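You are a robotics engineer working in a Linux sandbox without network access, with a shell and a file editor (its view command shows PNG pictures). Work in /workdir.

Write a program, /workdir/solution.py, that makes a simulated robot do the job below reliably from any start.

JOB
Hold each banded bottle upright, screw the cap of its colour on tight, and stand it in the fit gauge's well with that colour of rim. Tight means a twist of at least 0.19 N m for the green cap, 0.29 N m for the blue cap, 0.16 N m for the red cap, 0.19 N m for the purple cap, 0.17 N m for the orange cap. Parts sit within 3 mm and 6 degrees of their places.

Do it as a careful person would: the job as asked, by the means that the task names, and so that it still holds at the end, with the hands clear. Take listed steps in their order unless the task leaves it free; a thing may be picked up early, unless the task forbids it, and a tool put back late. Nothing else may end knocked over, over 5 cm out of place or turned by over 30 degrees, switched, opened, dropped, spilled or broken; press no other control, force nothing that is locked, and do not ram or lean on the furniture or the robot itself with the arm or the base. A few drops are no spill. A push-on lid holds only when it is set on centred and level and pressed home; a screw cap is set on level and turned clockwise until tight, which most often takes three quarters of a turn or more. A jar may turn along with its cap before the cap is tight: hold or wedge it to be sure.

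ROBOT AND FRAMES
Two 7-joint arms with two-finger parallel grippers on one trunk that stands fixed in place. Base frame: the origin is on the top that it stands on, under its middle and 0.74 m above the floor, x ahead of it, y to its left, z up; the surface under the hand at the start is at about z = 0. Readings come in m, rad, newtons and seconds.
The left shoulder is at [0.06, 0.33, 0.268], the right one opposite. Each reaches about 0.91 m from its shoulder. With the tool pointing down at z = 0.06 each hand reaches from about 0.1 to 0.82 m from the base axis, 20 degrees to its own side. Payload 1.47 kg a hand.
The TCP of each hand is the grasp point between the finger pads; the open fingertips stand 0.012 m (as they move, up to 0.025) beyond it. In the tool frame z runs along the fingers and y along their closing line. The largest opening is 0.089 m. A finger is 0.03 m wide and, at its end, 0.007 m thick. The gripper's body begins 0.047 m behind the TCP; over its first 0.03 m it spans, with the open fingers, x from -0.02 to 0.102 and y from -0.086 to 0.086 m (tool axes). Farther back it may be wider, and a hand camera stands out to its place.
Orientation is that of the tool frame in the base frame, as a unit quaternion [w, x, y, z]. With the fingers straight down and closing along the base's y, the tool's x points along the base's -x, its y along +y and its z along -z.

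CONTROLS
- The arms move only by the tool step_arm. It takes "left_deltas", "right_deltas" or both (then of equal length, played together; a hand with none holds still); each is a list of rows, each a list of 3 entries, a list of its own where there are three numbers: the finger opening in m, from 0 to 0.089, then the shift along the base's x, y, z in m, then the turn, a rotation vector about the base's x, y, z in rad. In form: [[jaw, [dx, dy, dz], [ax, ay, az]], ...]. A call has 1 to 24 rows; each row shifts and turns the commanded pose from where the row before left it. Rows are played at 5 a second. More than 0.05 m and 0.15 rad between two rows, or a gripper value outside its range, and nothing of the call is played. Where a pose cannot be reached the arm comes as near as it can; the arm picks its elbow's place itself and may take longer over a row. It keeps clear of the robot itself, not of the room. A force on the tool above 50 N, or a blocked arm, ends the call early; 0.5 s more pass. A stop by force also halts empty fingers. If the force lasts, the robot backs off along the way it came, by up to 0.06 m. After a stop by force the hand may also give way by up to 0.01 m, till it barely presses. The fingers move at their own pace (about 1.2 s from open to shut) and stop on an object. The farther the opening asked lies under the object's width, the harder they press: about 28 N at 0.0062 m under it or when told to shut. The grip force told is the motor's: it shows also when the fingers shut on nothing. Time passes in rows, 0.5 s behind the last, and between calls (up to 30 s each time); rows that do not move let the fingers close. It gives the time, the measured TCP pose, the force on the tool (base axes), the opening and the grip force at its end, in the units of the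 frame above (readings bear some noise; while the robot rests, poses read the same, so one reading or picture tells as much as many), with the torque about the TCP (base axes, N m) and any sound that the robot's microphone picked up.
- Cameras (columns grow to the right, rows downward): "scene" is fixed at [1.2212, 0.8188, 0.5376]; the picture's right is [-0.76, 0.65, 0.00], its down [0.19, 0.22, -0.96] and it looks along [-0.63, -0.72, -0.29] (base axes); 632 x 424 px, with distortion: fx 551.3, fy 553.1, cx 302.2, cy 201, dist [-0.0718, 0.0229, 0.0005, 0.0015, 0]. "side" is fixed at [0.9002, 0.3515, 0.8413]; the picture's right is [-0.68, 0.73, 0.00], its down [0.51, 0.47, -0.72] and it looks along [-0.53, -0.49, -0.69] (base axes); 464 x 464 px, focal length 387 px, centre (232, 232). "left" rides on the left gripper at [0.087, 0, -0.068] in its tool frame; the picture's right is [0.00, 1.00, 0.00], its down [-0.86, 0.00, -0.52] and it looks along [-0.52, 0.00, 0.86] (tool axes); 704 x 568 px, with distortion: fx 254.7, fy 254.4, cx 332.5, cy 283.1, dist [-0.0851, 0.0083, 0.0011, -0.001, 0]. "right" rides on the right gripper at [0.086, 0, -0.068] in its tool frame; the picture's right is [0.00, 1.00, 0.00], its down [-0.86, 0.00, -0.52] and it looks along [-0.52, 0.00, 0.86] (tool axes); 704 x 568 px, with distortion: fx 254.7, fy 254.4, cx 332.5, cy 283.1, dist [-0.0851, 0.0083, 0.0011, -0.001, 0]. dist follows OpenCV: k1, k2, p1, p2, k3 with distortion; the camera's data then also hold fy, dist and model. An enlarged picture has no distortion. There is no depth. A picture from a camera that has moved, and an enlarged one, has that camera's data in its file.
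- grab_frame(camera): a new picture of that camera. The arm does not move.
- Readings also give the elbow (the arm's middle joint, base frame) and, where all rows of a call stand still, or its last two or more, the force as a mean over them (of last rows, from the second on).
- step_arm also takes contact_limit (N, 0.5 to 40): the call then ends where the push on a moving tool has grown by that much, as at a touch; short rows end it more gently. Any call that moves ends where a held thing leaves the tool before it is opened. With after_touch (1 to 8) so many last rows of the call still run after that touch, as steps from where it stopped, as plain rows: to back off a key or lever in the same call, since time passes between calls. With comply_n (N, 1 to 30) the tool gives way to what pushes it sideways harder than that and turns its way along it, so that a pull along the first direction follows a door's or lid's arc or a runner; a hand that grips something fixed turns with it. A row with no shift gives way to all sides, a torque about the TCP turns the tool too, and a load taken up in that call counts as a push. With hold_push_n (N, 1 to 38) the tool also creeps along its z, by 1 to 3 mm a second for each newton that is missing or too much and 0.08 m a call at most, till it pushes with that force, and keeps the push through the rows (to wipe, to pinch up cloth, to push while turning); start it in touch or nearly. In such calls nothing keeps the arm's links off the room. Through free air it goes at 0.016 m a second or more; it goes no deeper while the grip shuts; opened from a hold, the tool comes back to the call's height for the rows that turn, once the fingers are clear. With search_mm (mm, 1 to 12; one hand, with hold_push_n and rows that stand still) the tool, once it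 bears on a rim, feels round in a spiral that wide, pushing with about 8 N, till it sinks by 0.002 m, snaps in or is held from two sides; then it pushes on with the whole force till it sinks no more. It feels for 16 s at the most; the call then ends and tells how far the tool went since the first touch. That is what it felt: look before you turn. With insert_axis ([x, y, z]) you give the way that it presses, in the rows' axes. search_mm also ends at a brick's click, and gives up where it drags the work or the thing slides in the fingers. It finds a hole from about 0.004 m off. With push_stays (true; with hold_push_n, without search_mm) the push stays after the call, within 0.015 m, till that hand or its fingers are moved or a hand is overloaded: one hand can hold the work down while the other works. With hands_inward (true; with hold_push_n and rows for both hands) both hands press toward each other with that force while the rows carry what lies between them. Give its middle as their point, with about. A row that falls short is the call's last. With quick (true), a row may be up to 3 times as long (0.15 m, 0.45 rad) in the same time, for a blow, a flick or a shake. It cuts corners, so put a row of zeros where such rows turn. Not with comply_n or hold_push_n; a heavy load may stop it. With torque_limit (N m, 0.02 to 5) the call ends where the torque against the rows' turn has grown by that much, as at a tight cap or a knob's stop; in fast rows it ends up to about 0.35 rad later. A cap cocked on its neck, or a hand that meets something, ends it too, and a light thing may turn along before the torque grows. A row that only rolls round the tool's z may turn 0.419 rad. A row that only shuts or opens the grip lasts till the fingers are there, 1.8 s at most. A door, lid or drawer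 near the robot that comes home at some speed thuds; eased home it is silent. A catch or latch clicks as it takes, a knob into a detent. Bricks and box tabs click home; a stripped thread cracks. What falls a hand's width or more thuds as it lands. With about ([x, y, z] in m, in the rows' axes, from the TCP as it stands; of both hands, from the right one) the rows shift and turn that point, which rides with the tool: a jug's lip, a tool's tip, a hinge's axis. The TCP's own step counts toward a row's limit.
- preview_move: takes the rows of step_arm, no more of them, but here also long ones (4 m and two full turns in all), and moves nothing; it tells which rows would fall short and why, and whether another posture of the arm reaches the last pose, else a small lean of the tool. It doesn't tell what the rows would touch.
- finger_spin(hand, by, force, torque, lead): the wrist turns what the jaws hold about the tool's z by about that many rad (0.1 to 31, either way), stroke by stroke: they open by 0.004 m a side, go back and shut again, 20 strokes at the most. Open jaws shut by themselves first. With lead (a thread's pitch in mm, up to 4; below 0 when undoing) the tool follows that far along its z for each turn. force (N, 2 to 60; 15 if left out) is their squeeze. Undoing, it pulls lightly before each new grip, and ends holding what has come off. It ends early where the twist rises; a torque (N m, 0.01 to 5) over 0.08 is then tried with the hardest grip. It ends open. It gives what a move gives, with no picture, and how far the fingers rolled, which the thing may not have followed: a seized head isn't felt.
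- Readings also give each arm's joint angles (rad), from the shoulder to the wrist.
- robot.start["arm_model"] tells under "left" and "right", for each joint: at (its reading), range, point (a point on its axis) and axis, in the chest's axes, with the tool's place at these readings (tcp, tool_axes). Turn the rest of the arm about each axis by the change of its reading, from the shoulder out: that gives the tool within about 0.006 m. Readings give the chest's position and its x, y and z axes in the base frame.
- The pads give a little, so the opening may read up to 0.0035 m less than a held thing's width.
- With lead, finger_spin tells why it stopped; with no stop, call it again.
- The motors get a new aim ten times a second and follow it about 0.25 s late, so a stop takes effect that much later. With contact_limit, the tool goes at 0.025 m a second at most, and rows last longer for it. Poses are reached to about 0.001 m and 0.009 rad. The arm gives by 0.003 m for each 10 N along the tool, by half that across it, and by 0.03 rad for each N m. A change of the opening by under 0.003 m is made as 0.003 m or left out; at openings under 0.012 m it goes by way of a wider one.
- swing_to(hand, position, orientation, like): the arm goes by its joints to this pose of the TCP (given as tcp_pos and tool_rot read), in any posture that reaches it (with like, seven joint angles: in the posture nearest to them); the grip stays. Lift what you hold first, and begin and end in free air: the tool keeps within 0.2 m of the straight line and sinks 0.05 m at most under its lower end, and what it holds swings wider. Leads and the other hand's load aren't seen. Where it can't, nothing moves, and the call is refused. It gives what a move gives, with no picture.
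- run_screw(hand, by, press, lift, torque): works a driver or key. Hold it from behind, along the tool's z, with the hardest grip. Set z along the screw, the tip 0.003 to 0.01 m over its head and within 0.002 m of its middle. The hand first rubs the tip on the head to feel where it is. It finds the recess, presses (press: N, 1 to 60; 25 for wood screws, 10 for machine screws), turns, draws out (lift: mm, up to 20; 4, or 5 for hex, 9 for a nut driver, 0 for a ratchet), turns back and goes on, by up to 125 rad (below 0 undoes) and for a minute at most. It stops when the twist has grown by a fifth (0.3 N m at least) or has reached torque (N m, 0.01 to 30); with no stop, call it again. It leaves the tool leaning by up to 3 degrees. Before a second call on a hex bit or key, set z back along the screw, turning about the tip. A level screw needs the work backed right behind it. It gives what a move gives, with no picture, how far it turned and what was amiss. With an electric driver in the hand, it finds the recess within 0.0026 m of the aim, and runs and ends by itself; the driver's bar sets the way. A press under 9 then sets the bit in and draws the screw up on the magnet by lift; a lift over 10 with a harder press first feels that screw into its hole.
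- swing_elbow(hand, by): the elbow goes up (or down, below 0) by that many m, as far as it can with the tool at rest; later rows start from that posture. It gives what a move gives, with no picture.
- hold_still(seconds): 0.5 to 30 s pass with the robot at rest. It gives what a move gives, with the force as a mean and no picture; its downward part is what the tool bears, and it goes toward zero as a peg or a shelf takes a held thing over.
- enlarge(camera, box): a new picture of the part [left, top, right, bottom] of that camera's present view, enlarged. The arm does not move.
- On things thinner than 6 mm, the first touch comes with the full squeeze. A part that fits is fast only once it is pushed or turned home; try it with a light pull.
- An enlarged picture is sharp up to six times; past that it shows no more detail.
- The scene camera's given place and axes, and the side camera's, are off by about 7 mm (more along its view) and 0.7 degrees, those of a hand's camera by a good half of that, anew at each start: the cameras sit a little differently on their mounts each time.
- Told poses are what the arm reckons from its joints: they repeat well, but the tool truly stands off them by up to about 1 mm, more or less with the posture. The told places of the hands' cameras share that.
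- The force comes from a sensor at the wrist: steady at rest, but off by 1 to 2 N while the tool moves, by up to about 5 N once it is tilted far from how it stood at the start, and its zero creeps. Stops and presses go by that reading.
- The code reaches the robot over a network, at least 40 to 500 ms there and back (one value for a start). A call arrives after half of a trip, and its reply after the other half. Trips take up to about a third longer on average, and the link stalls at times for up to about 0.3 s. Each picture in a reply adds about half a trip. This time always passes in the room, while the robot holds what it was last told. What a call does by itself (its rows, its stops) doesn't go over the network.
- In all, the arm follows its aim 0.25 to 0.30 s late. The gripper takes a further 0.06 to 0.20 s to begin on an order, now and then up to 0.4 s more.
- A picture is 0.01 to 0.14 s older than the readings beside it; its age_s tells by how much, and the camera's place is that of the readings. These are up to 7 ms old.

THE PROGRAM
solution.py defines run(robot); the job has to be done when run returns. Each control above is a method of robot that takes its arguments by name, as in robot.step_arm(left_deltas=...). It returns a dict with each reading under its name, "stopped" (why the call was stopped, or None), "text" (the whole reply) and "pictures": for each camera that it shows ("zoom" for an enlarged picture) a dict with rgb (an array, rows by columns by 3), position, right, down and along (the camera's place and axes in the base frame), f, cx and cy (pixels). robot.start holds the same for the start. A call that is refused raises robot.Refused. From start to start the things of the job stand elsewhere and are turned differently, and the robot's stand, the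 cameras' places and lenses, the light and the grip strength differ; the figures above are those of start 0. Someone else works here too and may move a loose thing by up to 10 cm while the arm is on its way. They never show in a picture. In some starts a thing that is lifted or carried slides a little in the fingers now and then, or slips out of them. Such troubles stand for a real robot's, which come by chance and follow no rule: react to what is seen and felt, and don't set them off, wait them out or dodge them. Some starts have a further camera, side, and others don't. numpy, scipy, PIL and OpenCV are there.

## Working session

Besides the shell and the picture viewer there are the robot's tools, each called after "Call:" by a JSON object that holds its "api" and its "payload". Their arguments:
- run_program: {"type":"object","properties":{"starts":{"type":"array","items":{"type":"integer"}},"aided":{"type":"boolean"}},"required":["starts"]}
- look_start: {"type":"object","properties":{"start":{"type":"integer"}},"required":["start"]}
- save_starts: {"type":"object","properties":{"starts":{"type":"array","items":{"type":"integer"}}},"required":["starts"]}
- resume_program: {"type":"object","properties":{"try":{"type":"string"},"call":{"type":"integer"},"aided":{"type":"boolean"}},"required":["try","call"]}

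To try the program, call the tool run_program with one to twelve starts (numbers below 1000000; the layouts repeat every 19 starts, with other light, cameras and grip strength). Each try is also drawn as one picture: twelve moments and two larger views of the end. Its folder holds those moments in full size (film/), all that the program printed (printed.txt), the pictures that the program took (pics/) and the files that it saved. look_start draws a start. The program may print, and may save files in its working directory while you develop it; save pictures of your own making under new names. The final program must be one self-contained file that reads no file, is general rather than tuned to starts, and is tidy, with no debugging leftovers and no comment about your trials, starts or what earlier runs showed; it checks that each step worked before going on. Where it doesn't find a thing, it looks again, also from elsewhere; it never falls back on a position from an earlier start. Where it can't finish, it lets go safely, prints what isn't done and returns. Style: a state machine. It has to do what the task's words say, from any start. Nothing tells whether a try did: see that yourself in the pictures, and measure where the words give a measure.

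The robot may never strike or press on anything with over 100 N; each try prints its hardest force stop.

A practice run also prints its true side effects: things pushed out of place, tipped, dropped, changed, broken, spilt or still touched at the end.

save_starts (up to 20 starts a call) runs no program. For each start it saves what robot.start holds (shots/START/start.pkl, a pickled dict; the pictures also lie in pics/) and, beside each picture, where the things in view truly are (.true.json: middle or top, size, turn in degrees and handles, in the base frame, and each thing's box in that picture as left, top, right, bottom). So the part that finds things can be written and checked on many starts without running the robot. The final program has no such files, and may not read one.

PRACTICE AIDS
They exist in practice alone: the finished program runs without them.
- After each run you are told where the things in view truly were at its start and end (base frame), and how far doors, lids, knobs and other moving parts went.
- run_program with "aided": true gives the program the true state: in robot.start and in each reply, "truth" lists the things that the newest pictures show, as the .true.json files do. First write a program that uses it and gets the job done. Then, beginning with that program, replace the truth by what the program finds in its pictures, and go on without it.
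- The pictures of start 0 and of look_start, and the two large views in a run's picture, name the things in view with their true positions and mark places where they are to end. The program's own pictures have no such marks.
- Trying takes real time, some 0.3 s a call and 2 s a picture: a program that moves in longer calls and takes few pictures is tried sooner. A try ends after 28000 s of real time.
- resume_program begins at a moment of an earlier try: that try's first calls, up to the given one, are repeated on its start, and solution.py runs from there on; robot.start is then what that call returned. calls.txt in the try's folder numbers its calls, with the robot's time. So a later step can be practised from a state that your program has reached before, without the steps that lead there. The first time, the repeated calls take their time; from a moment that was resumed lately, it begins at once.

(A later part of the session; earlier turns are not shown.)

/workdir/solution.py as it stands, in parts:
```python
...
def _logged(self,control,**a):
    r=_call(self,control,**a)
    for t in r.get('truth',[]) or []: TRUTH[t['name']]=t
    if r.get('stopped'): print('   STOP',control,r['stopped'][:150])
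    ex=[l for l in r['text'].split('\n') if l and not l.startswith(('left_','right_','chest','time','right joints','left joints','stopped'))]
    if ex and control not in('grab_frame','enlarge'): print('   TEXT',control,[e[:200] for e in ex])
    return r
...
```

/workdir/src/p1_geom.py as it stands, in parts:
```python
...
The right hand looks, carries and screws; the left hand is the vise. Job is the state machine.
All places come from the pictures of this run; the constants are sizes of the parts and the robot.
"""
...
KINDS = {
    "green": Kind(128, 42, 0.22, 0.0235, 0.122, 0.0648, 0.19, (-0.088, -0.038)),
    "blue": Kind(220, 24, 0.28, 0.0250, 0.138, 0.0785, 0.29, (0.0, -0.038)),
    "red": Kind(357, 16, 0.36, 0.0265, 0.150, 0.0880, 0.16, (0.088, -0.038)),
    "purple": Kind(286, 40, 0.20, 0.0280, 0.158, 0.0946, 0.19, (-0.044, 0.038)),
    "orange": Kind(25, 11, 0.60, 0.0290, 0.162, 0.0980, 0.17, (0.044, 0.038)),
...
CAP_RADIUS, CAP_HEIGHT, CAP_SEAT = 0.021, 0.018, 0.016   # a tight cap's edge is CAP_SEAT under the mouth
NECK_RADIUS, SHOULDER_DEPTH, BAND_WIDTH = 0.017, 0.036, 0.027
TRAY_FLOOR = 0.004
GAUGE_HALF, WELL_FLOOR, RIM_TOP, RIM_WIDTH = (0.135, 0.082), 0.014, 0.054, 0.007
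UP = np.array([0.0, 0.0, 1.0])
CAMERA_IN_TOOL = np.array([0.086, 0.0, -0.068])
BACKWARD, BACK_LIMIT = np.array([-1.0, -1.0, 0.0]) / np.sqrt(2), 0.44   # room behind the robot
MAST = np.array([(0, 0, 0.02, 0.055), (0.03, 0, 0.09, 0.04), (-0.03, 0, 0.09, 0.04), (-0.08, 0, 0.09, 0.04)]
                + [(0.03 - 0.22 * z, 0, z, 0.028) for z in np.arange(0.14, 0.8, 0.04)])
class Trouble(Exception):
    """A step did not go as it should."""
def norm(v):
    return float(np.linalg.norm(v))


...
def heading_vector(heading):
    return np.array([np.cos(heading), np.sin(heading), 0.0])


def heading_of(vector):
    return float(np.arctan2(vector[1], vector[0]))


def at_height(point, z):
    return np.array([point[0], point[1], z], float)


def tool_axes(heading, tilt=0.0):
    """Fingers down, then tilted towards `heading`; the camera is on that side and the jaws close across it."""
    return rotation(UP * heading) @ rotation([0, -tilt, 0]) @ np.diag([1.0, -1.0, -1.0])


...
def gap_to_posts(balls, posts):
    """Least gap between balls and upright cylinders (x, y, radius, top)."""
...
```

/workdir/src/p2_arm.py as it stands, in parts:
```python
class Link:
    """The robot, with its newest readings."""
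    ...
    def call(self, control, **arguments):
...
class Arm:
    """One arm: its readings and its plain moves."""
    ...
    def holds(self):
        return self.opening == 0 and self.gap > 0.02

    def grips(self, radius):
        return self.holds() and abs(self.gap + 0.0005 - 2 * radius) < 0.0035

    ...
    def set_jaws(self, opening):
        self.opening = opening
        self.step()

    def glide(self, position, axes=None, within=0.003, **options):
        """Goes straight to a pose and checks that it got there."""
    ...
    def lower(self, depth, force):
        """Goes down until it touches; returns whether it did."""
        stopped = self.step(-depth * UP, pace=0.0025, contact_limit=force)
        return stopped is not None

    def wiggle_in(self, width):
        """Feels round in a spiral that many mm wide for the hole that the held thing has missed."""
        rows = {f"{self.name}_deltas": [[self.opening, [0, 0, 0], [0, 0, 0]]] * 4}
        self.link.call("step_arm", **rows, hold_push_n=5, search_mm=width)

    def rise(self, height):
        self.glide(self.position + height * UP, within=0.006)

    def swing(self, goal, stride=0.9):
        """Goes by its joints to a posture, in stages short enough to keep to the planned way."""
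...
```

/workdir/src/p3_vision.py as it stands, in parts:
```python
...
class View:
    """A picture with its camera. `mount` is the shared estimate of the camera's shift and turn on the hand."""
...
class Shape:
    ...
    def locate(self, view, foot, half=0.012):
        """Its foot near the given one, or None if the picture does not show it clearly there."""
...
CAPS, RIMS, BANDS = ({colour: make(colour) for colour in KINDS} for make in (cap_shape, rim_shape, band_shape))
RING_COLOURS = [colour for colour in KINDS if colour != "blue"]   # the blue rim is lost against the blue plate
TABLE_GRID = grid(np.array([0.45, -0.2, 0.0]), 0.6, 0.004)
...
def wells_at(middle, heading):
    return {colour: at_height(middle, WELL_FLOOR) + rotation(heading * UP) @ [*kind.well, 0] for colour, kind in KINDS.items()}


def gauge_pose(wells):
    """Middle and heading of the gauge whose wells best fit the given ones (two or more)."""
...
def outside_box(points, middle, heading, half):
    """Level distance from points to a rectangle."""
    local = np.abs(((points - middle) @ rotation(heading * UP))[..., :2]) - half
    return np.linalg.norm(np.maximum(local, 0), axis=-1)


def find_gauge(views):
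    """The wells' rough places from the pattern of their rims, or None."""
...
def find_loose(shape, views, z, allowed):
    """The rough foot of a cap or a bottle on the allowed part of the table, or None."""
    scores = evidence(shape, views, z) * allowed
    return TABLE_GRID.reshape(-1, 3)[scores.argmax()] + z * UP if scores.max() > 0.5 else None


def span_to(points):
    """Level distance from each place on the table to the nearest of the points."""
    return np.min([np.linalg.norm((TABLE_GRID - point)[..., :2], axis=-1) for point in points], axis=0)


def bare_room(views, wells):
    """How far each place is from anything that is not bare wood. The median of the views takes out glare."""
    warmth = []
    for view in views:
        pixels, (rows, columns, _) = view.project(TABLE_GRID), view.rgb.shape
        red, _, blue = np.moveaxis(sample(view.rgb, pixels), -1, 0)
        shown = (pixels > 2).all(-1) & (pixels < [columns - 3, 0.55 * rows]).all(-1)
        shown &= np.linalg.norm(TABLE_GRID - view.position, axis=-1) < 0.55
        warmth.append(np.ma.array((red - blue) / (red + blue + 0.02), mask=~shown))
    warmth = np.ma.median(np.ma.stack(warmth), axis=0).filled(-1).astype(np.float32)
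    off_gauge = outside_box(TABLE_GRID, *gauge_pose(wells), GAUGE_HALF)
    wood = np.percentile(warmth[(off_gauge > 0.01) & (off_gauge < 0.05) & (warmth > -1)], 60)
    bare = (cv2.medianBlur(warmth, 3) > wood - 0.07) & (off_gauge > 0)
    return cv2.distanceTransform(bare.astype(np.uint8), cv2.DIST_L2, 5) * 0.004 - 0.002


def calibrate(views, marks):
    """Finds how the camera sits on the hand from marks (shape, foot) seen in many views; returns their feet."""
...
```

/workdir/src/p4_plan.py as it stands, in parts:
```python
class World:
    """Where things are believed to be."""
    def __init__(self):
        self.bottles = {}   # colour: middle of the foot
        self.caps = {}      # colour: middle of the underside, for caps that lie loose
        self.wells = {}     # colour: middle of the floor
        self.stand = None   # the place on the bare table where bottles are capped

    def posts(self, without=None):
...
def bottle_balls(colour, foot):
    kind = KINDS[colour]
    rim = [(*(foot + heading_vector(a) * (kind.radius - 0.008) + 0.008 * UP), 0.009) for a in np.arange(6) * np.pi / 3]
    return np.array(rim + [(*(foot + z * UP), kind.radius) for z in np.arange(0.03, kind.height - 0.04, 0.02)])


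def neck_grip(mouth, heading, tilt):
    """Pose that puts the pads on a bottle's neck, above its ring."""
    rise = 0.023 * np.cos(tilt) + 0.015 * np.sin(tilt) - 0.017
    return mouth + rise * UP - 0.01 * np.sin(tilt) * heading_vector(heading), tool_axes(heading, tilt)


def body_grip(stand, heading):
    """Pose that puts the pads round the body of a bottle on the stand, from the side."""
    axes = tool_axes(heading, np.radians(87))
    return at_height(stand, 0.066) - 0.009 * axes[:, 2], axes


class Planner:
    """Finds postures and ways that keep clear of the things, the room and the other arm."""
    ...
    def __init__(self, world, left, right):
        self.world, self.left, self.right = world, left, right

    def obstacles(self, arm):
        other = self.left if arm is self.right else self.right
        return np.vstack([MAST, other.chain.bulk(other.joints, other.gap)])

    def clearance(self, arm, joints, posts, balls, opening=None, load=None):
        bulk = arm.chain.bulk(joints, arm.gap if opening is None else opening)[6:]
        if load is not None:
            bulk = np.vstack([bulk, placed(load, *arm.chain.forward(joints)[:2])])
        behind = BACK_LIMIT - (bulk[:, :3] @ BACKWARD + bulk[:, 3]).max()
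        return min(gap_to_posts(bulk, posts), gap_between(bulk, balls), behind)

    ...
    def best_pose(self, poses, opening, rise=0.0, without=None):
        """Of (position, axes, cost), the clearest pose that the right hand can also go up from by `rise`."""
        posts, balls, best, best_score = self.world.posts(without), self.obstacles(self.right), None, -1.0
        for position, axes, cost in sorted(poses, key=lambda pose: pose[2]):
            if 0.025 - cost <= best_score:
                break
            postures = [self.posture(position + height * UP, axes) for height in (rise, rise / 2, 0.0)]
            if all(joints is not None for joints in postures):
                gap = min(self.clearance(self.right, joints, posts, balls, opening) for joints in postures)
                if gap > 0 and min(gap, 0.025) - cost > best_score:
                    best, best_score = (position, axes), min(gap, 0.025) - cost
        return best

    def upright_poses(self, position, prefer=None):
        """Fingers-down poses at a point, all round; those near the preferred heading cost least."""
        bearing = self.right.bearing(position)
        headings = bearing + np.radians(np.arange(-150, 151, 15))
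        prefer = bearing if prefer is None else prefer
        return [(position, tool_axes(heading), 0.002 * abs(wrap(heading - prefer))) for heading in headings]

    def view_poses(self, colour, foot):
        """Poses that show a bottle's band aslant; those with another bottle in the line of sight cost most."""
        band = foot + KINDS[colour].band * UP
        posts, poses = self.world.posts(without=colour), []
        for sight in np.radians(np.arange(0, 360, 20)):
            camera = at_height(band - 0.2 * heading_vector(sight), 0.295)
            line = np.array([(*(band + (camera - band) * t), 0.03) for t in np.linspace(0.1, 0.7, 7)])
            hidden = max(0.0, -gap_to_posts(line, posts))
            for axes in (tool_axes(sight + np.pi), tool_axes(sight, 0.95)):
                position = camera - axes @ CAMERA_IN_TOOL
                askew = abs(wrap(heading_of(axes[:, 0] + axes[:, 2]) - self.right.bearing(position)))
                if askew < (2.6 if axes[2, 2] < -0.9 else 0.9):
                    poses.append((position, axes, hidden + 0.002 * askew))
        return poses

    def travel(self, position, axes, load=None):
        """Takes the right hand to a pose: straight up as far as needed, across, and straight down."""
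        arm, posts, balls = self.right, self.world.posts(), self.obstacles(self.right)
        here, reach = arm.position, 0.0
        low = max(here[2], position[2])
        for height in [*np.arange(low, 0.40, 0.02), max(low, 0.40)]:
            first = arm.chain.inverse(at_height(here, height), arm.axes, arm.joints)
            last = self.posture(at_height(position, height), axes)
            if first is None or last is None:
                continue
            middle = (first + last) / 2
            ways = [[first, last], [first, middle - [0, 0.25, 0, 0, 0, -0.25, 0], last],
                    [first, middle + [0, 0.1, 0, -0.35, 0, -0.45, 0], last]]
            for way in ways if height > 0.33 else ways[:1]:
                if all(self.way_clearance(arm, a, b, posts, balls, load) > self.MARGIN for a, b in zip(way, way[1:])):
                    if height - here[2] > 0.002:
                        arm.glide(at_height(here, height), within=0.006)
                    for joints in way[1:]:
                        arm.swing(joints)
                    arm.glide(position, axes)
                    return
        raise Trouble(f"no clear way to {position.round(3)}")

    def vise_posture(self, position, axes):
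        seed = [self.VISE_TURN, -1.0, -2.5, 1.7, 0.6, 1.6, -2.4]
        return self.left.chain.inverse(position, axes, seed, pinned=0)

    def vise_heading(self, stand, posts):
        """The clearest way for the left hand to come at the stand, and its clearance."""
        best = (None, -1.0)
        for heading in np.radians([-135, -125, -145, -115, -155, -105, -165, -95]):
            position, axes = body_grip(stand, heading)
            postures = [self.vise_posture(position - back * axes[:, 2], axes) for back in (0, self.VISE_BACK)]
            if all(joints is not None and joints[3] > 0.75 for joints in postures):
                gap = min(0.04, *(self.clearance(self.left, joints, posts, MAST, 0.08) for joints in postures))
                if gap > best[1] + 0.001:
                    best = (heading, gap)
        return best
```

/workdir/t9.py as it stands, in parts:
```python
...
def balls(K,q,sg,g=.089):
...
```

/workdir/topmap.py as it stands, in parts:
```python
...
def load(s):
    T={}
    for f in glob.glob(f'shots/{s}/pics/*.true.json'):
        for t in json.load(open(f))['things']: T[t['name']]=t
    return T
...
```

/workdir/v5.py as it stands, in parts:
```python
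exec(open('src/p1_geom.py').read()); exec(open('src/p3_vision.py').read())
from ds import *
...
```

View /workdir/v/m.png

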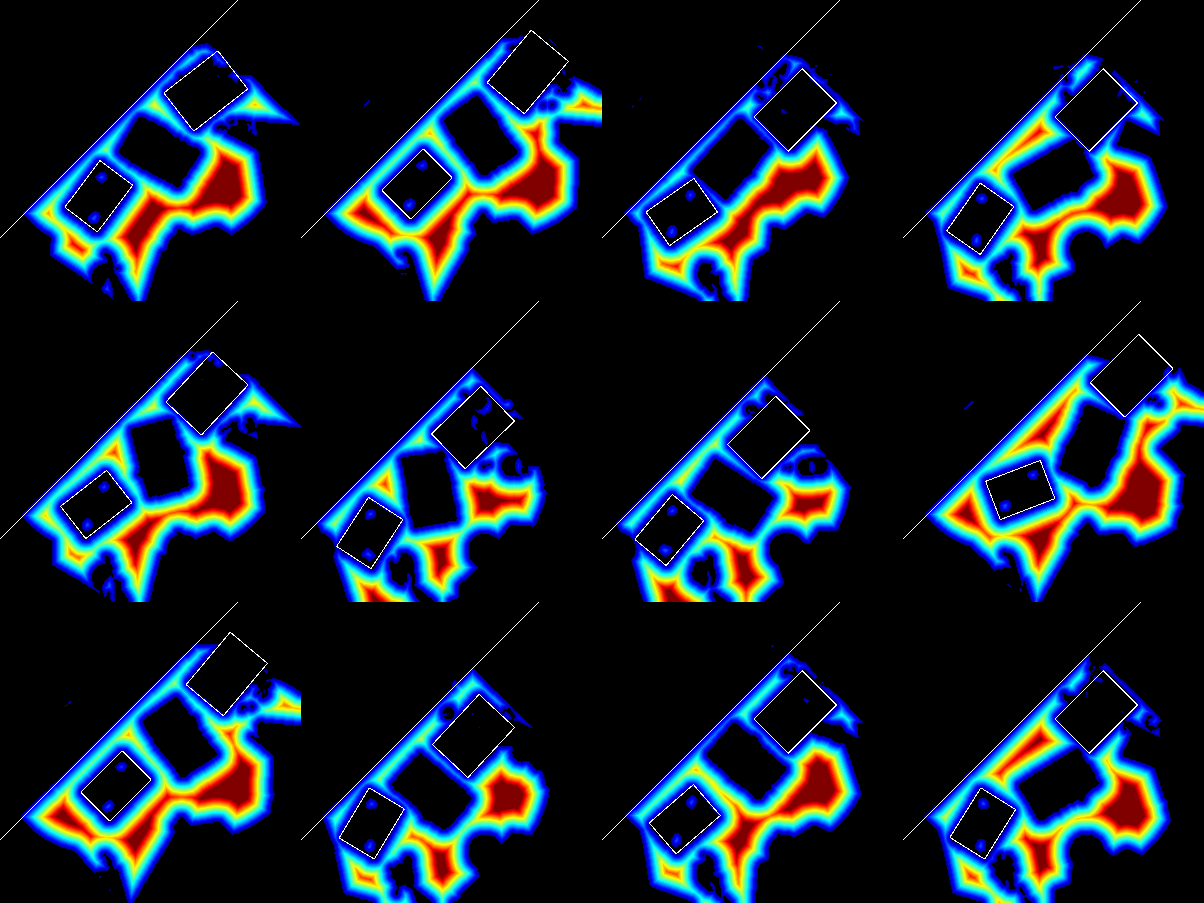

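```bash
cd /workdir && python3 - <<'E'
s=open('src/p3_vision.py').read()
s=s.replace("bare = (cv2.medianBlur(warmth, 3) > wood - 0.07) & (off_gauge > 0)","bare = (np.abs(cv2.medianBlur(warmth, 3) - wood - 0.03) < 0.1) & (off_gauge > 0)")
open('src/p3_vision.py','w').write(s)

s=open('src/p4_plan.py').read()
s=s.replace('''        self.stand = None   # the place on the bare table where bottles are capped
''','''        self.room = None    # for each place on the table, the radius of bare wood round it

    def floor(self, point):
        """Height of what a cap at that place lies on: the table or its tray."""
        return 0.0 if self.room.flat[span_to([point]).argmin()] > 0.01 else TRAY_FLOOR

    def off_gauge(self):
        return outside_box(TABLE_GRID, *gauge_pose(self.wells), GAUGE_HALF)
''')
s=s.replace('''def neck_grip(''','''def carried(balls, position, axes):
    """Balls as they ride with a tool that is now at this pose."""
    return np.column_stack([(balls[:, :3] - position) @ axes, balls[:, 3]])


def neck_grip(''')
s=s.replace("self.left, self.right = world, left, right","self.left, self.right = world, left, right")
s=s.replace('''                    best, best_score = (position, axes), min(gap, 0.025) - cost
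        return best
''','''                    best, best_score = (position, axes), min(gap, 0.025) - cost
        if best is None:
            raise Trouble(f"no room for the hand at {poses[0][0].round(2)}")
        return best
''')
s=s.replace('''    def view_poses(self, colour, foot):
        """Poses that show a bottle's band aslant; those with another bottle in the line of sight cost most."""''','''    def neck_poses(self, mouth):
        """Poses that take a bottle by its neck; the more upright, the less they cost."""
        bearing = self.right.bearing(mouth)
        return [(*neck_grip(mouth, bearing + askew, tilt), 0.01 * tilt + 0.001 * abs(askew))
                for tilt in np.radians([0, 15, 30, 40, 50, 58])
                for askew in ((0, 0.3, -0.3) if tilt else (0, 0.8, -0.8, 1.57, -1.57))]

    def view_poses(self, colour, foot, tried):
        """Poses that show a bottle's band aslant; those behind another bottle or near a tried one cost most."""''')
s=s.replace('''            hidden = max(0.0, -gap_to_posts(line, posts))
''','''            hidden = max(0.0, -gap_to_posts(line, posts)) + 0.05 * any(norm(camera - place) < 0.12 for place in tried)
''')
s=s.replace("here, reach = arm.position, 0.0","here = arm.position")
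s=s.replace('''    def vise_posture(''','''    def choose_stand(self):
        """The roomiest bare place, between the caps and the gauge, where both hands can work."""
        world, wells = self.world, list(self.world.wells.values())
        caps, along = list(world.caps.values()), TABLE_GRID @ np.cross(BACKWARD, -UP)
        ends = [np.mean(things, axis=0) @ np.cross(BACKWARD, -UP) for things in (caps, wells)]
        margin = np.min([world.room - 0.029, span_to(wells) - 0.095, span_to(caps) - 0.085,
                         span_to(world.bottles.values()) - 0.15, -TABLE_GRID @ BACKWARD - 0.23,
                         0.63 - span_to([self.right.chain.shoulder]), 0.64 - span_to([self.left.chain.shoulder]),
                         along - ends[0], ends[1] - along + 0.035], axis=0)
        if margin.max() < -0.005:
            raise Trouble("there is no bare place to cap the bottles on")
        return TABLE_GRID.reshape(-1, 3)[margin.argmax()]

    def vise_posture(''')
a=s.index("    def vise_heading")
s=s[:a]+'''    def vise_heading(self, stand):
        """The clearest way for the left hand to come at the stand."""
        posts, best, best_gap = self.world.posts(), None, 0.0
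        for heading in np.radians([-135, -125, -145, -115, -155, -105, -165, -95]):
            position, axes = body_grip(stand, heading)
            postures = [self.vise_posture(position - back * axes[:, 2], axes) for back in (0, self.VISE_BACK)]
            if all(joints is not None and joints[3] > 0.75 for joints in postures):
                gap = min(0.04, *(self.clearance(self.left, joints, posts, MAST, WIDE) for joints in postures))
                if gap > best_gap + 0.001:
                    best, best_gap = heading, gap
        if best is None:
            raise Trouble("the left hand has no room at the stand")
        return best
'''
s=s.replace("np.cross(BACKWARD, -UP)","SIDEWAYS")
open('src/p4_plan.py','w').write(s)

s=open('src/p1_geom.py').read()
s=s.replace('''BACKWARD, BACK_LIMIT = np.array([-1.0, -1.0, 0.0]) / np.sqrt(2), 0.44   # room behind the robot
''','''BACKWARD, SIDEWAYS = np.array([[-1.0, -1.0, 0.0], [1.0, -1.0, 0.0]]) / np.sqrt(2)   # across and along the table
BACK_LIMIT = 0.44                       # room behind the robot
WIDE, NARROW = 0.086, 0.054             # jaw openings: for a bottle's body, for a neck or a cap
''')
open('src/p1_geom.py','w').write(s)
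E
cat > src/p5_job.py <<'E'


class State(Enum):
    SURVEY = auto()
    CHOOSE = auto()
    FIND_BOTTLE = auto()
    TAKE_BOTTLE = auto()
    STAND_BOTTLE = auto()
    HOLD_BOTTLE = auto()
    FEEL_NECK = auto()
    FIND_CAP = auto()
    TAKE_CAP = auto()
    SET_CAP = auto()
    SCREW = auto()
    TIGHTEN = auto()
    STOW = auto()
    INSPECT = auto()
    RECOVER = auto()
    LET_GO = auto()
    END = auto()


class Job:
    """The state machine: each state is the method of its name, which returns the next state or raises Trouble."""

    PATIENCE = 10       # troubles allowed for one bottle
    LOOKOUTS = (        # bearing and reach from the right shoulder, height, heading, tilt
        (45, 0.43, 0.33, 45, 0.15), (5, 0.45, 0.32, -25, 1.0), (-35, 0.45, 0.32, -5, 1.0),
        (15, 0.45, 0.33, 15, 0.4), (-20, 0.55, 0.33, -20, 0.5), (70, 0.42, 0.33, 70, 0.5), (-60, 0.4, 0.33, -60, 0.6))
    CAP_GRIP = 0.027    # the TCP over the underside of a cap that is picked up
    STIFFNESS = 2000.0  # N for each m that the hand is off a held bottle's neck
    DRAG = 0.04         # twist that the thread's friction takes, N m

    def __init__(self, robot):
        self.link, self.world = Link(robot), World()
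        self.left, self.right = Arm(self.link, "left"), Arm(self.link, "right")
        self.plan = Planner(self.world, self.left, self.right)
        self.mounts = {"left": np.zeros(6), "right": np.zeros(6)}
        self.stand = self.vise_heading = None
        self.colour = None      # of the bottle in work
        self.mouth = None       # of that bottle, as felt on the stand
        self.turned = 0.0       # how far its cap has been screwed on
        self.load = None        # what the right hand carries, as balls in tool axes
        self.errand = None      # the state that puts this load down
        self.twists, self.stowed, self.troubles = {}, set(), 0

    def run(self):
        state = State.SURVEY
        while state is not State.END:
            try:
                state = getattr(self, state.name.lower())()
            except Trouble as trouble:
                print(f"{state.name} ({self.colour or 'all'}): {trouble}")
                self.troubles += 1
                state = State.RECOVER if self.troubles < self.PATIENCE else State.LET_GO
        for colour in KINDS:
            if colour in self.stowed:
                print(f"{colour}: tightened to {self.twists[colour]:.2f} N m and standing in its well")
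            else:
                print(f"NOT DONE: the {colour} bottle is {'not in its well' if colour in self.twists else 'not capped'}")

    # Looking

    def look(self, camera="right"):
        return View(self.link.call("grab_frame", camera=camera)["pictures"][camera], self.mounts[camera])

    def look_from(self, position, axes):
        self.plan.travel(position, axes, self.load)
        return self.look()

    def look_round(self, first=0.0):
        """Yields a picture from each lookout that can be reached, those near a given bearing first."""
        for bearing, reach, height, heading, tilt in sorted(self.LOOKOUTS, key=lambda at: abs(np.radians(at[0]) - first)):
            position = at_height(self.right.chain.shoulder, height) + reach * heading_vector(np.radians(bearing))
            try:
                yield self.look_from(position, tool_axes(np.radians(heading), tilt))
            except Trouble as trouble:
                print(f"a lookout is left out: {trouble}")

    def look_down(self, point, askew):
        return self.look_from(*self.plan.best_pose(self.plan.upright_poses(point, self.right.bearing(point) + askew), WIDE))

    def track(self, view):
        """Brings the places of the loose things up to date, as far as the picture shows them."""
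        for things, shapes in ((self.world.bottles, BANDS), (self.world.caps, CAPS)):
            for colour, foot in things.items():
                if colour not in self.stowed and norm(foot - view.position) < 0.42:
                    seen = shapes[colour].locate(view, foot)
                    things[colour] = foot if seen is None else seen

    def hunt(self, shape, last, closer_look):
        """Looks all round for a loose thing, first near where it was last, and confirms it from close by."""
        allowed = self.world.off_gauge() > 0.012
        for reach in (0.14, 2.0):
            for view in self.look_round(self.right.bearing(last)):
                guess = find_loose(shape, [view], TRAY_FLOOR / 2, allowed & (span_to([last]) < reach))
                if guess is not None:
                    foot = closer_look(guess)
                    if foot is not None:
                        return foot
                    allowed &= span_to([guess]) > 0.02
        raise Trouble("it is nowhere to be seen")

    def sight_bottle(self, foot):
        self.world.bottles[self.colour], tried = foot, []
        for _ in range(2):
            view = self.look_from(*self.plan.best_pose(self.plan.view_poses(self.colour, foot, tried), NARROW))
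            self.track(view)
            seen = BANDS[self.colour].locate(view, at_height(foot, TRAY_FLOOR / 2), 0.025)
            if seen is not None:
                return seen
            tried.append(view.position)
        return None

    def sight_cap(self, foot):
        self.world.caps.pop(self.colour, None)
        foot = at_height(foot, self.world.floor(foot))
        position, axes = self.cap_pose(foot)
        view = self.look_from(position + 0.06 * UP, axes)
        return CAPS[self.colour].locate(view, foot, 0.02)

    def cap_pose(self, foot):
        prefer = heading_of(self.right.axes[:, 0]) if norm(foot - self.right.position) < 0.12 else None
        return self.plan.best_pose(self.plan.upright_poses(foot + self.CAP_GRIP * UP, prefer), NARROW, rise=0.17)

    def shows_stowed(self, view, colour):
        cap = self.world.wells[colour] + (KINDS[colour].height - CAP_SEAT) * UP
        seen = CAPS[colour].locate(view, cap)
        return seen is not None and norm(seen - cap) < 0.005

    # States

    def survey(self):
        """Finds the gauge, the caps and the bottles, calibrates the right camera and places the vise."""
        left, world = self.left, self.world
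        if left.joints[0] < 1.5:
            left.glide(at_height(left.position, max(0.3, left.position[2])))
            left.swing(np.array([-0.4, 0.2, 0, 1.5, 0, 1.3, -2.4]))
            left.swing(np.array([2.4, -0.25, -2.65, 1.45, 0, 1.2, -2.4]), stride=4)
        views = []
        for bearing, reach, height, heading, tilt in self.LOOKOUTS:
            position = at_height(self.right.chain.shoulder, height) + reach * heading_vector(np.radians(bearing))
            views.append(self.look_from(position, tool_axes(np.radians(heading), tilt)))
            if len(views) >= 3 and self.find_all(views):
                break
        else:
            raise Trouble("the gauge, a cap or a bottle is nowhere to be seen")
        over_gauge = at_height(gauge_pose(world.wells)[0], 0.23)
        over_caps = at_height(np.mean(list(world.caps.values()), axis=0), 0.15)
        views += [self.look_down(over_gauge, askew) for askew in (-2.3, -0.8, 0.8, 2.3)]
        views += [self.look_down(over_caps, askew) for askew in (0.6, -2.0)]
        feet = calibrate(views, [(RIMS[colour], world.wells[colour]) for colour in RING_COLOURS]
                         + [(CAPS[colour], world.caps[colour]) for colour in KINDS])
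        world.wells = wells_at(*gauge_pose(dict(zip(RING_COLOURS, feet))))
        world.caps = dict(zip(KINDS, feet[len(RING_COLOURS):]))
        world.room = bare_room(views, world.wells)
        for colour, foot in world.bottles.items():
            better = find_loose(BANDS[colour], views, foot[2], world.off_gauge() > 0.012)
            world.bottles[colour] = foot if better is None else better
        stand = self.plan.choose_stand()
        self.vise_heading = self.plan.vise_heading(stand)
        self.look_from(at_height(over_gauge, 0.3), tool_axes(self.right.bearing(over_gauge)))
        position, axes = body_grip(stand, self.vise_heading)
        back = position - self.plan.VISE_BACK * axes[:, 2]
        left.set_jaws(WIDE)
        for height in (0.15, 0.06):
            left.swing(self.plan.vise_posture(back + height * UP, axes))
        left.glide(back, axes)
        self.stand = stand
        return State.CHOOSE

    def find_all(self, views):
        wells = find_gauge(views)
        if wells is None:
            return False
        allowed = outside_box(TABLE_GRID, *gauge_pose(wells), GAUGE_HALF) > 0.012
        caps = {colour: find_loose(CAPS[colour], views, TRAY_FLOOR, allowed) for colour in KINDS}
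        bottles = {colour: find_loose(BANDS[colour], views, TRAY_FLOOR / 2, allowed) for colour in KINDS}
        if any(foot is None for foot in (*caps.values(), *bottles.values())):
            return False
        self.world.wells, self.world.caps, self.world.bottles = wells, caps, bottles
        return True

    def choose(self):
        """The bottle nearest to the right shoulder is next: it is in the way of the others."""
        waiting = [colour for colour in KINDS if colour not in self.stowed]
        if not waiting:
            return State.INSPECT
        self.colour = min(waiting, key=lambda colour: norm(self.world.bottles[colour] - self.right.chain.shoulder))
        self.troubles = 0
        return State.FIND_BOTTLE

    def find_bottle(self):
        self.right.set_jaws(NARROW)
        last = self.world.bottles[self.colour]
        foot = self.sight_bottle(last)
        self.world.bottles[self.colour] = self.hunt(BANDS[self.colour], last, self.sight_bottle) if foot is None else foot
        return State.TAKE_BOTTLE

    def take_bottle(self):
        right, foot = self.right, self.world.bottles[self.colour]
        mouth = foot + KINDS[self.colour].height * UP
        position, axes = self.plan.best_pose(self.plan.neck_poses(mouth), NARROW, rise=0.2, without=self.colour)
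        self.plan.travel(position + 0.06 * UP, axes)
        right.glide(position + 0.035 * UP, axes, within=0.0015)
        if right.lower(right.position[2] - position[2], 4):
            raise Trouble("the hand met something over the neck")
        right.set_jaws(0)
        if not (right.grips(NECK_RADIUS) or right.grips(CAP_RADIUS)):
            raise Trouble(f"the jaws did not find the neck (gap {right.gap:.4f})")
        self.load, self.errand = carried(bottle_balls(self.colour, foot), position, axes), State.STAND_BOTTLE
        return State.STAND_BOTTLE

    def stand_bottle(self):
        right, mouth = self.right, self.stand + KINDS[self.colour].height * UP
        tilt, bearing = np.arccos(min(1.0, -right.axes[2, 2])), right.bearing(mouth)
        poses = [(*neck_grip(mouth, bearing + askew, tilt), 0.002 * abs(askew)) for askew in (0, -0.4, 0.4, -0.8, 0.8)]
        position, axes = self.plan.best_pose(poses, NARROW, rise=0.2, without=self.colour)
        right.rise(0.02)
        self.plan.travel(position + 0.02 * UP, axes, self.load, without=self.colour)
        self.world.bottles[self.colour] = self.stand
        self.check_load()
        if not right.lower(0.03, 3):
            raise Trouble("the bottle did not touch the table")
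        self.release()
        return State.HOLD_BOTTLE

    def hold_bottle(self):
        seen = BANDS[self.colour].locate(self.look("left"), self.stand, 0.02)
        if seen is None:
            raise Trouble("the bottle does not stand where it was put")
        self.left.glide(*body_grip(self.stand, self.vise_heading), pace=0.02)
        self.left.set_jaws(0)
        if not self.left.grips(KINDS[self.colour].radius):
            raise Trouble(f"the left jaws did not find the bottle (gap {self.left.gap:.4f})")
        return State.FEEL_NECK

    def feel_neck(self):
        """Pinches the neck from two sides: the push on the wrist tells how far the hand is off its middle."""
        right, mouth = self.right, self.stand + KINDS[self.colour].height * UP
        for heading in (self.vise_heading + np.pi, self.vise_heading + np.pi / 2):
            axes = tool_axes(heading)
            self.plan.travel(mouth + 0.04 * UP, axes)
            if right.lower(0.033, 4):
                raise Trouble("the hand met something over the neck")
            for _ in range(3):
                right.glide(mouth + 0.007 * UP, axes, within=0.0008)
                place, force = right.position, right.force
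                right.set_jaws(0)
                capped, push = right.grips(CAP_RADIUS), (right.force - force) @ axes[:, 1]
                if not (capped or right.grips(NECK_RADIUS)):
                    raise Trouble(f"the neck is not where it should be (gap {right.gap:.4f})")
                right.set_jaws(NARROW)
                mouth = mouth + axes[:, 1] * ((place - mouth) @ axes[:, 1] + push / self.STIFFNESS)
                if abs(push) < 2.5:
                    break
        self.mouth = mouth
        if capped:
            return State.SCREW
        right.rise(0.035)
        return State.FIND_CAP

    def find_cap(self):
        last = self.world.caps[self.colour]
        try:
            foot = self.sight_cap(last)
            last = self.hunt(CAPS[self.colour], last, self.sight_cap) if foot is None else foot
        finally:
            self.world.caps[self.colour] = last
        return State.TAKE_CAP

    def take_cap(self):
        right, foot = self.right, self.world.caps[self.colour]
        position, axes = foot + self.CAP_GRIP * UP, tool_axes(heading_of(right.axes[:, 0]))
        right.glide(position + 0.025 * UP, axes, within=0.001)
        if right.lower(right.position[2] - position[2], 4):
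            if right.position[2] > position[2] + 0.006:
                raise Trouble("the hand met something over the cap")
            right.step(0.0015 * UP)
        right.set_jaws(0)
        if not right.grips(CAP_RADIUS):
            raise Trouble(f"the jaws did not find the cap (gap {right.gap:.4f})")
        self.load, self.errand = np.array([[0, 0, right.position[2] - foot[2] - CAP_HEIGHT / 2, CAP_RADIUS]]), State.SET_CAP
        return State.SET_CAP

    def set_cap(self):
        right = self.right
        on_rim = self.mouth + (self.load[0, 2] + CAP_HEIGHT / 2) * UP
        right.rise(0.02)
        self.plan.travel(on_rim + 0.02 * UP, tool_axes(right.bearing(on_rim) + 2.75), self.load, without=None)
        self.world.caps[self.colour] = self.stand
        self.check_load()
        right.glide(on_rim + 0.01 * UP, within=0.001)
        if not right.lower(0.032, 4):
            raise Trouble("the cap did not touch the bottle")
        if on_rim[2] - right.position[2] < 0.006:
            self.check_load()
            right.wiggle_in(5)
        if on_rim[2] - right.position[2] < 0.006:
            raise Trouble("the cap does not go over the neck")
        right.set_jaws(NARROW)
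        self.load, self.turned = None, 0.0
        return State.SCREW

    def regrip(self, roll):
        """Takes the cap anew, on the neck's axis, with the wrist at that angle; returns the twist's zero."""
        right = self.right
        right.set_jaws(0.051)
        right.glide(self.mouth + 0.012 * UP)
        right.step(turn=(right.joints[6] - roll) * UP, turn_pace=0.4)
        right.glide(self.mouth + 0.012 * UP, tool_axes(heading_of(right.axes[:, 0])), within=0.0008)
        zero = right.twist
        right.set_jaws(0)
        if not right.grips(CAP_RADIUS):
            raise Trouble(f"the cap is not on the neck (gap {right.gap:.4f})")
        return zero

    def screw(self):
        """Turns the cap clockwise, stroke by stroke, till it bears."""
        right = self.right
        for _ in range(3):
            self.regrip(-2.75)
            heading, first = heading_of(right.axes[:, 0]), right.joints[6]
            stopped = right.step(turn=(first - 2.75) * UP, turn_pace=0.15, hold_push_n=4, torque_limit=0.07)
            self.turned += right.joints[6] - first
            if stopped and "torque" not in stopped:
                raise Trouble(f"the right arm {stopped}")
            if stopped:
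                return State.TIGHTEN
        raise Trouble("the cap turns but does not bear")

    def tighten(self):
        """Turns on in small steps till the twist is well over what is asked."""
        right, tight = self.right, KINDS[self.colour].tight
        zero, held = self.regrip(-0.4), 0.0
        for count in range(24):
            right.step(turn=-0.05 * UP)
            twist = right.twist - zero
            if twist > tight:
                right.step()
                held = max(held, (twist + right.twist - zero) / 2)
            if held > 1.25 * tight + self.DRAG:
                break
            if count == 8 and twist < 0.1:
                return State.SCREW
        if held < tight + self.DRAG:
            raise Trouble(f"the twist does not rise over {held:.2f} N m")
        self.twists[self.colour] = held
        self.open_vise()
        foot = self.mouth - KINDS[self.colour].height * UP
        self.load, self.errand = carried(bottle_balls(self.colour, foot), right.position, right.axes), State.STOW
        self.world.caps.pop(self.colour, None)
        return State.STOW

    def stow(self):
        right, colour, hang = self.right, self.colour, self.load[:6, :3].mean(0) + [0, 0, 0.008]
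        well = self.world.wells[colour]
        position, axes = self.plan.best_pose(self.plan.upright_poses(well + hang[2] * UP), NARROW, rise=0.18, without=colour)
        right.rise(0.02)
        self.plan.travel(position + 0.065 * UP, axes, self.load, without=colour)
        self.world.bottles[colour] = well
        self.check_load()
        self.look()
        for _ in range(2):
            right.glide(well + 0.05 * UP - right.axes @ hang, axes, within=0.001)
        if not right.lower(0.058, 5):
            raise Trouble("the bottle did not touch the well's floor")
        if right.position[2] - position[2] > 0.012:
            self.check_load()
            right.wiggle_in(6)
        if right.position[2] - position[2] > 0.012:
            raise Trouble("the bottle does not go into its well")
        self.release()
        if not self.shows_stowed(self.look(), colour):
            raise Trouble("the bottle is not seen in its well")
        self.stowed.add(colour)
        return State.CHOOSE

    def inspect(self):
        over_gauge = at_height(gauge_pose(self.world.wells)[0], 0.3)
        unseen = set(KINDS)
        for askew in (0.0, 1.5, -1.5):
            view = self.look_down(over_gauge, askew)
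            unseen = {colour for colour in unseen if not self.shows_stowed(view, colour)}
            if not unseen:
                return State.END
        self.stowed -= unseen
        return State.END

    def recover(self):
        """Goes on from what the hands are found to hold."""
        right = self.right
        if self.stand is None:
            return State.SURVEY
        if self.load is not None and right.holds():
            return self.errand
        self.release()
        if self.left.grips(KINDS[self.colour].radius):
            return State.FEEL_NECK
        self.open_vise()
        return State.FIND_BOTTLE

    def let_go(self):
        """Puts down what is held and clears both hands."""
        steps = [self.release, self.open_vise] if self.stand is not None else []
        if self.load is not None and self.right.holds():
            steps.insert(0, lambda: self.right.lower(self.right.position[2] - 0.02, 3))
        for step in steps:
            try:
                step()
            except Trouble as trouble:
                print(f"while letting go: {trouble}")
        return State.END

    # Hands

    def check_load(self):
        if not self.right.holds():
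            raise Trouble("what the hand carried is gone")

    def release(self):
        self.load = None
        self.right.set_jaws(max(NARROW, min(WIDE, self.right.gap + 0.008)) if self.right.holds() else NARROW)
        self.right.rise(0.05)

    def open_vise(self):
        position, axes = body_grip(self.stand, self.vise_heading)
        self.left.set_jaws(WIDE)
        self.left.glide(position - self.plan.VISE_BACK * axes[:, 2], axes)


def run(robot):
    Job(robot).run()
E
python3 - <<'E'
s=open('/workdir/src/p4_plan.py').read()
s=s.replace("def travel(self, position, axes, load=None):","def travel(self, position, axes, load=None, without=None):")
s=s.replace("arm, posts, balls = self.right, self.world.posts(), self.obstacles(self.right)","arm, posts, balls = self.right, self.world.posts(without), self.obstacles(self.right)")
open('/workdir/src/p4_plan.py','w').write(s)
E
cat > src/dev_log.py <<'E'


# ---- development logging (not part of the final program)
np.set_printoptions(precision=4,suppress=True,linewidth=220)
TRUTH={}; LOG=open('log.txt','w'); N=[0]
def log(*a): print(*a,file=LOG,flush=True)
_call=Link.call
def _logged(self,control,**a):
    r=_call(self,control,**a); N[0]+=1
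    for t in r.get('truth',[]) or []: TRUTH[t['name']]=t
    R=self.readings; h='left' if 'left_deltas' in a or a.get('hand')=='left' else 'right'
    ex=[l[:160] for l in r['text'].split('\n') if l and not l.startswith(('left_','right_','chest','time','right joints','left joints','stopped'))]
    if control in('grab_frame','enlarge'): log(f'  {N[0]} pic',a['camera'])
    else: log(f"  {N[0]} [{R['time']:.0f}] {control[:5]} {h[0]}",*(np.array(R[h+k]) for k in('_tcp_pos','_wrist_force')),'Tz',R[h+'_wrist_torque'][2],'gap',R[h+'_finger_gap'],'j7 %.2f'%R[h+'_joint angles'][6],{k:v for k,v in a.items() if k not in('left_deltas','right_deltas','hand','position','orientation','like')} or '',(r.get('stopped') or '')[:110],ex or '')
    return r
Link.call=_logged
def _wrap(name):
    f=getattr(Job,name)
    def g(self):
        log(f'== {name} {self.colour}')
        try: return f(self)
        except Trouble as t: log('!! TROUBLE',t); print(f'   at call {N[0]}'); raise
        finally:
            c=self.colour
            if c and name in('find_bottle','find_cap','feel_neck'):
                n=c+(' cap' if name=='find_cap' else ' banded bottle'); b={'find_cap':self.world.caps.get(c),'find_bottle':self.world.bottles.get(c),'feel_neck':self.mouth}[name]
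                log('   belief',b,'truth',TRUTH.get(n,{}).get('centre'))
            if name=='survey': log('   stand',self.stand,self.vise_heading,self.mounts['right'],self.world.bottles,self.world.caps,self.world.wells)
    setattr(Job,name,g)
for _s in State:
    if _s is not State.END: _wrap(_s.name.lower())
E
cat > build.sh <<'E'
#!/bin/bash
cd /workdir
cat src/p1_geom.py src/p2_arm.py src/p3_vision.py src/p4_plan.py src/p5_job.py > solution.py
for f in "$@"; do cat src/$f.py >> solution.py; done
python3 -c "import ast;ast.parse(open('solution.py').read())" && wc -l solution.py
E
chmod +x build.sh; ./build.sh dev_log; python3 -m pyflakes solution.py 2>&1 | head
```

```text
1198 solution.py
python3.13: No module named pyflakes
```

Call:
{"api": "run_program", "payload": {"starts": [10,0], "aided": true}}

```text
start 10: the program ran to its end; ended at 992 s after 526 calls; force stops 0; side effects: none; picture: runs/012_start10/film.png
truly, at the start (base frame, m): fit gauge middle [0.566, -0.293, 0.027], turned 51.0 degrees; green banded bottle middle [0.726, -0.419, 0.065], turned 135.0 degrees; blue banded bottle middle [0.797, -0.585, 0.073], turned 44.0 degrees; red banded bottle middle [0.894, -0.479, 0.075], turned 43.0 degrees; purple banded bottle middle [0.64, -0.604, 0.079], turned 148.0 degrees; orange banded bottle middle [0.747, -0.512, 0.085], turned 75.0 degrees; green cap middle [0.285, -0.084, 0.013], turned 54.0 degrees; blue cap middle [0.271, 0.016, 0.013], turned 54.0 degrees; red cap middle [0.384, -0.067, 0.013], turned 54.0 degrees; purple cap middle [0.328, -0.026, 0.013], turned 54.0 degrees; orange cap middle [0.229, -0.042, 0.013], turned 54.0 degrees; cap tray middle [0.306, -0.055, 0.006], turned 144.0 degrees
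truly, at the end (base frame, m): fit gauge middle [0.566, -0.293, 0.027], turned 51.0 degrees; green banded bottle middle [0.541, -0.386, 0.075], turned 120.0 degrees; blue banded bottle middle [0.594, -0.316, 0.083], turned 27.0 degrees; red banded bottle middle [0.652, -0.249, 0.089], turned 52.0 degrees; purple banded bottle middle [0.509, -0.306, 0.093], turned 168.0 degrees; orange banded bottle middle [0.563, -0.237, 0.095], turned 92.0 degrees; green cap middle [0.541, -0.386, 0.13], turned 101.0 degrees; blue cap middle [0.594, -0.316, 0.146], turned 38.0 degrees; red cap middle [0.652, -0.249, 0.158], turned -26.0 degrees; purple cap middle [0.509, -0.306, 0.166], turned 123.0 degrees; orange cap middle [0.563, -0.237, 0.17], turned 74.0 degrees; cap tray middle [0.306, -0.055, 0.006], turned 144.0 degrees; bottle tray middle [0.753, -0.513, 0.006], turned 135.0 degrees
green: tightened to 0.32 N m and standing in its well
blue: tightened to 0.42 N m and standing in its well
red: tightened to 0.25 N m and standing in its well
purple: tightened to 0.29 N m and standing in its well
orange: tightened to 0.27 N m and standing in its well

start 0: the program ran to its end; ended at 917 s after 548 calls; force stops 0; side effects: none; picture: runs/012_start0/film.png
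truly, at the start (base frame, m): fit gauge middle [0.416, -0.116, 0.027], turned -41.0 degrees; green banded bottle middle [0.585, -0.278, 0.065], turned 135.0 degrees; blue banded bottle middle [0.654, -0.235, 0.069], turned -125.0 degrees; red banded bottle middle [0.559, -0.357, 0.079], turned -41.0 degrees; purple banded bottle middle [0.517, -0.477, 0.079], turned 174.0 degrees; orange banded bottle middle [0.698, -0.432, 0.085], turned -32.0 degrees; green cap middle [0.174, 0.062, 0.013], turned 35.0 degrees; blue cap middle [0.193, 0.161, 0.013], turned 35.0 degrees; red cap middle [0.273, 0.046, 0.013], turned 35.0 degrees; purple cap middle [0.233, 0.103, 0.013], turned 35.0 degrees; orange cap middle [0.134, 0.119, 0.013], turned 35.0 degrees; bottle tray middle [0.612, -0.371, 0.006], turned 135.0 degrees; cap tray middle [0.204, 0.083, 0.006], turned 125.0 degrees
truly, at the end (base frame, m): fit gauge middle [0.416, -0.116, 0.027], turned -41.0 degrees; green banded bottle middle [0.327, -0.085, 0.075], turned 165.0 degrees; blue banded bottle middle [0.391, -0.143, 0.083], turned -55.0 degrees; red banded bottle middle [0.458, -0.202, 0.089], turned -31.0 degrees; purple banded bottle middle [0.409, -0.059, 0.093], turned -140.0 degrees; orange banded bottle middle [0.473, -0.115, 0.095], turned -4.0 degrees; green cap middle [0.327, -0.085, 0.13], turned 43.0 degrees; blue cap middle [0.391, -0.143, 0.146], turned 132.0 degrees; red cap middle [0.458, -0.202, 0.158], turned 44.0 degrees; purple cap middle [0.409, -0.059, 0.166], turned 57.0 degrees; orange cap middle [0.473, -0.115, 0.17], turned 49.0 degrees; cap tray middle [0.204, 0.083, 0.006], turned 125.0 degrees; bottle tray middle [0.612, -0.371, 0.006], turned 135.0 degrees
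   at call 437
HOLD_BOTTLE (orange): the bottle does not stand where it was put
green: tightened to 0.28 N m and standing in its well
blue: tightened to 0.46 N m and standing in its well
red: tightened to 0.25 N m and standing in its well
purple: tightened to 0.31 N m and standing in its well
orange: tightened to 0.26 N m and standing in its well
```

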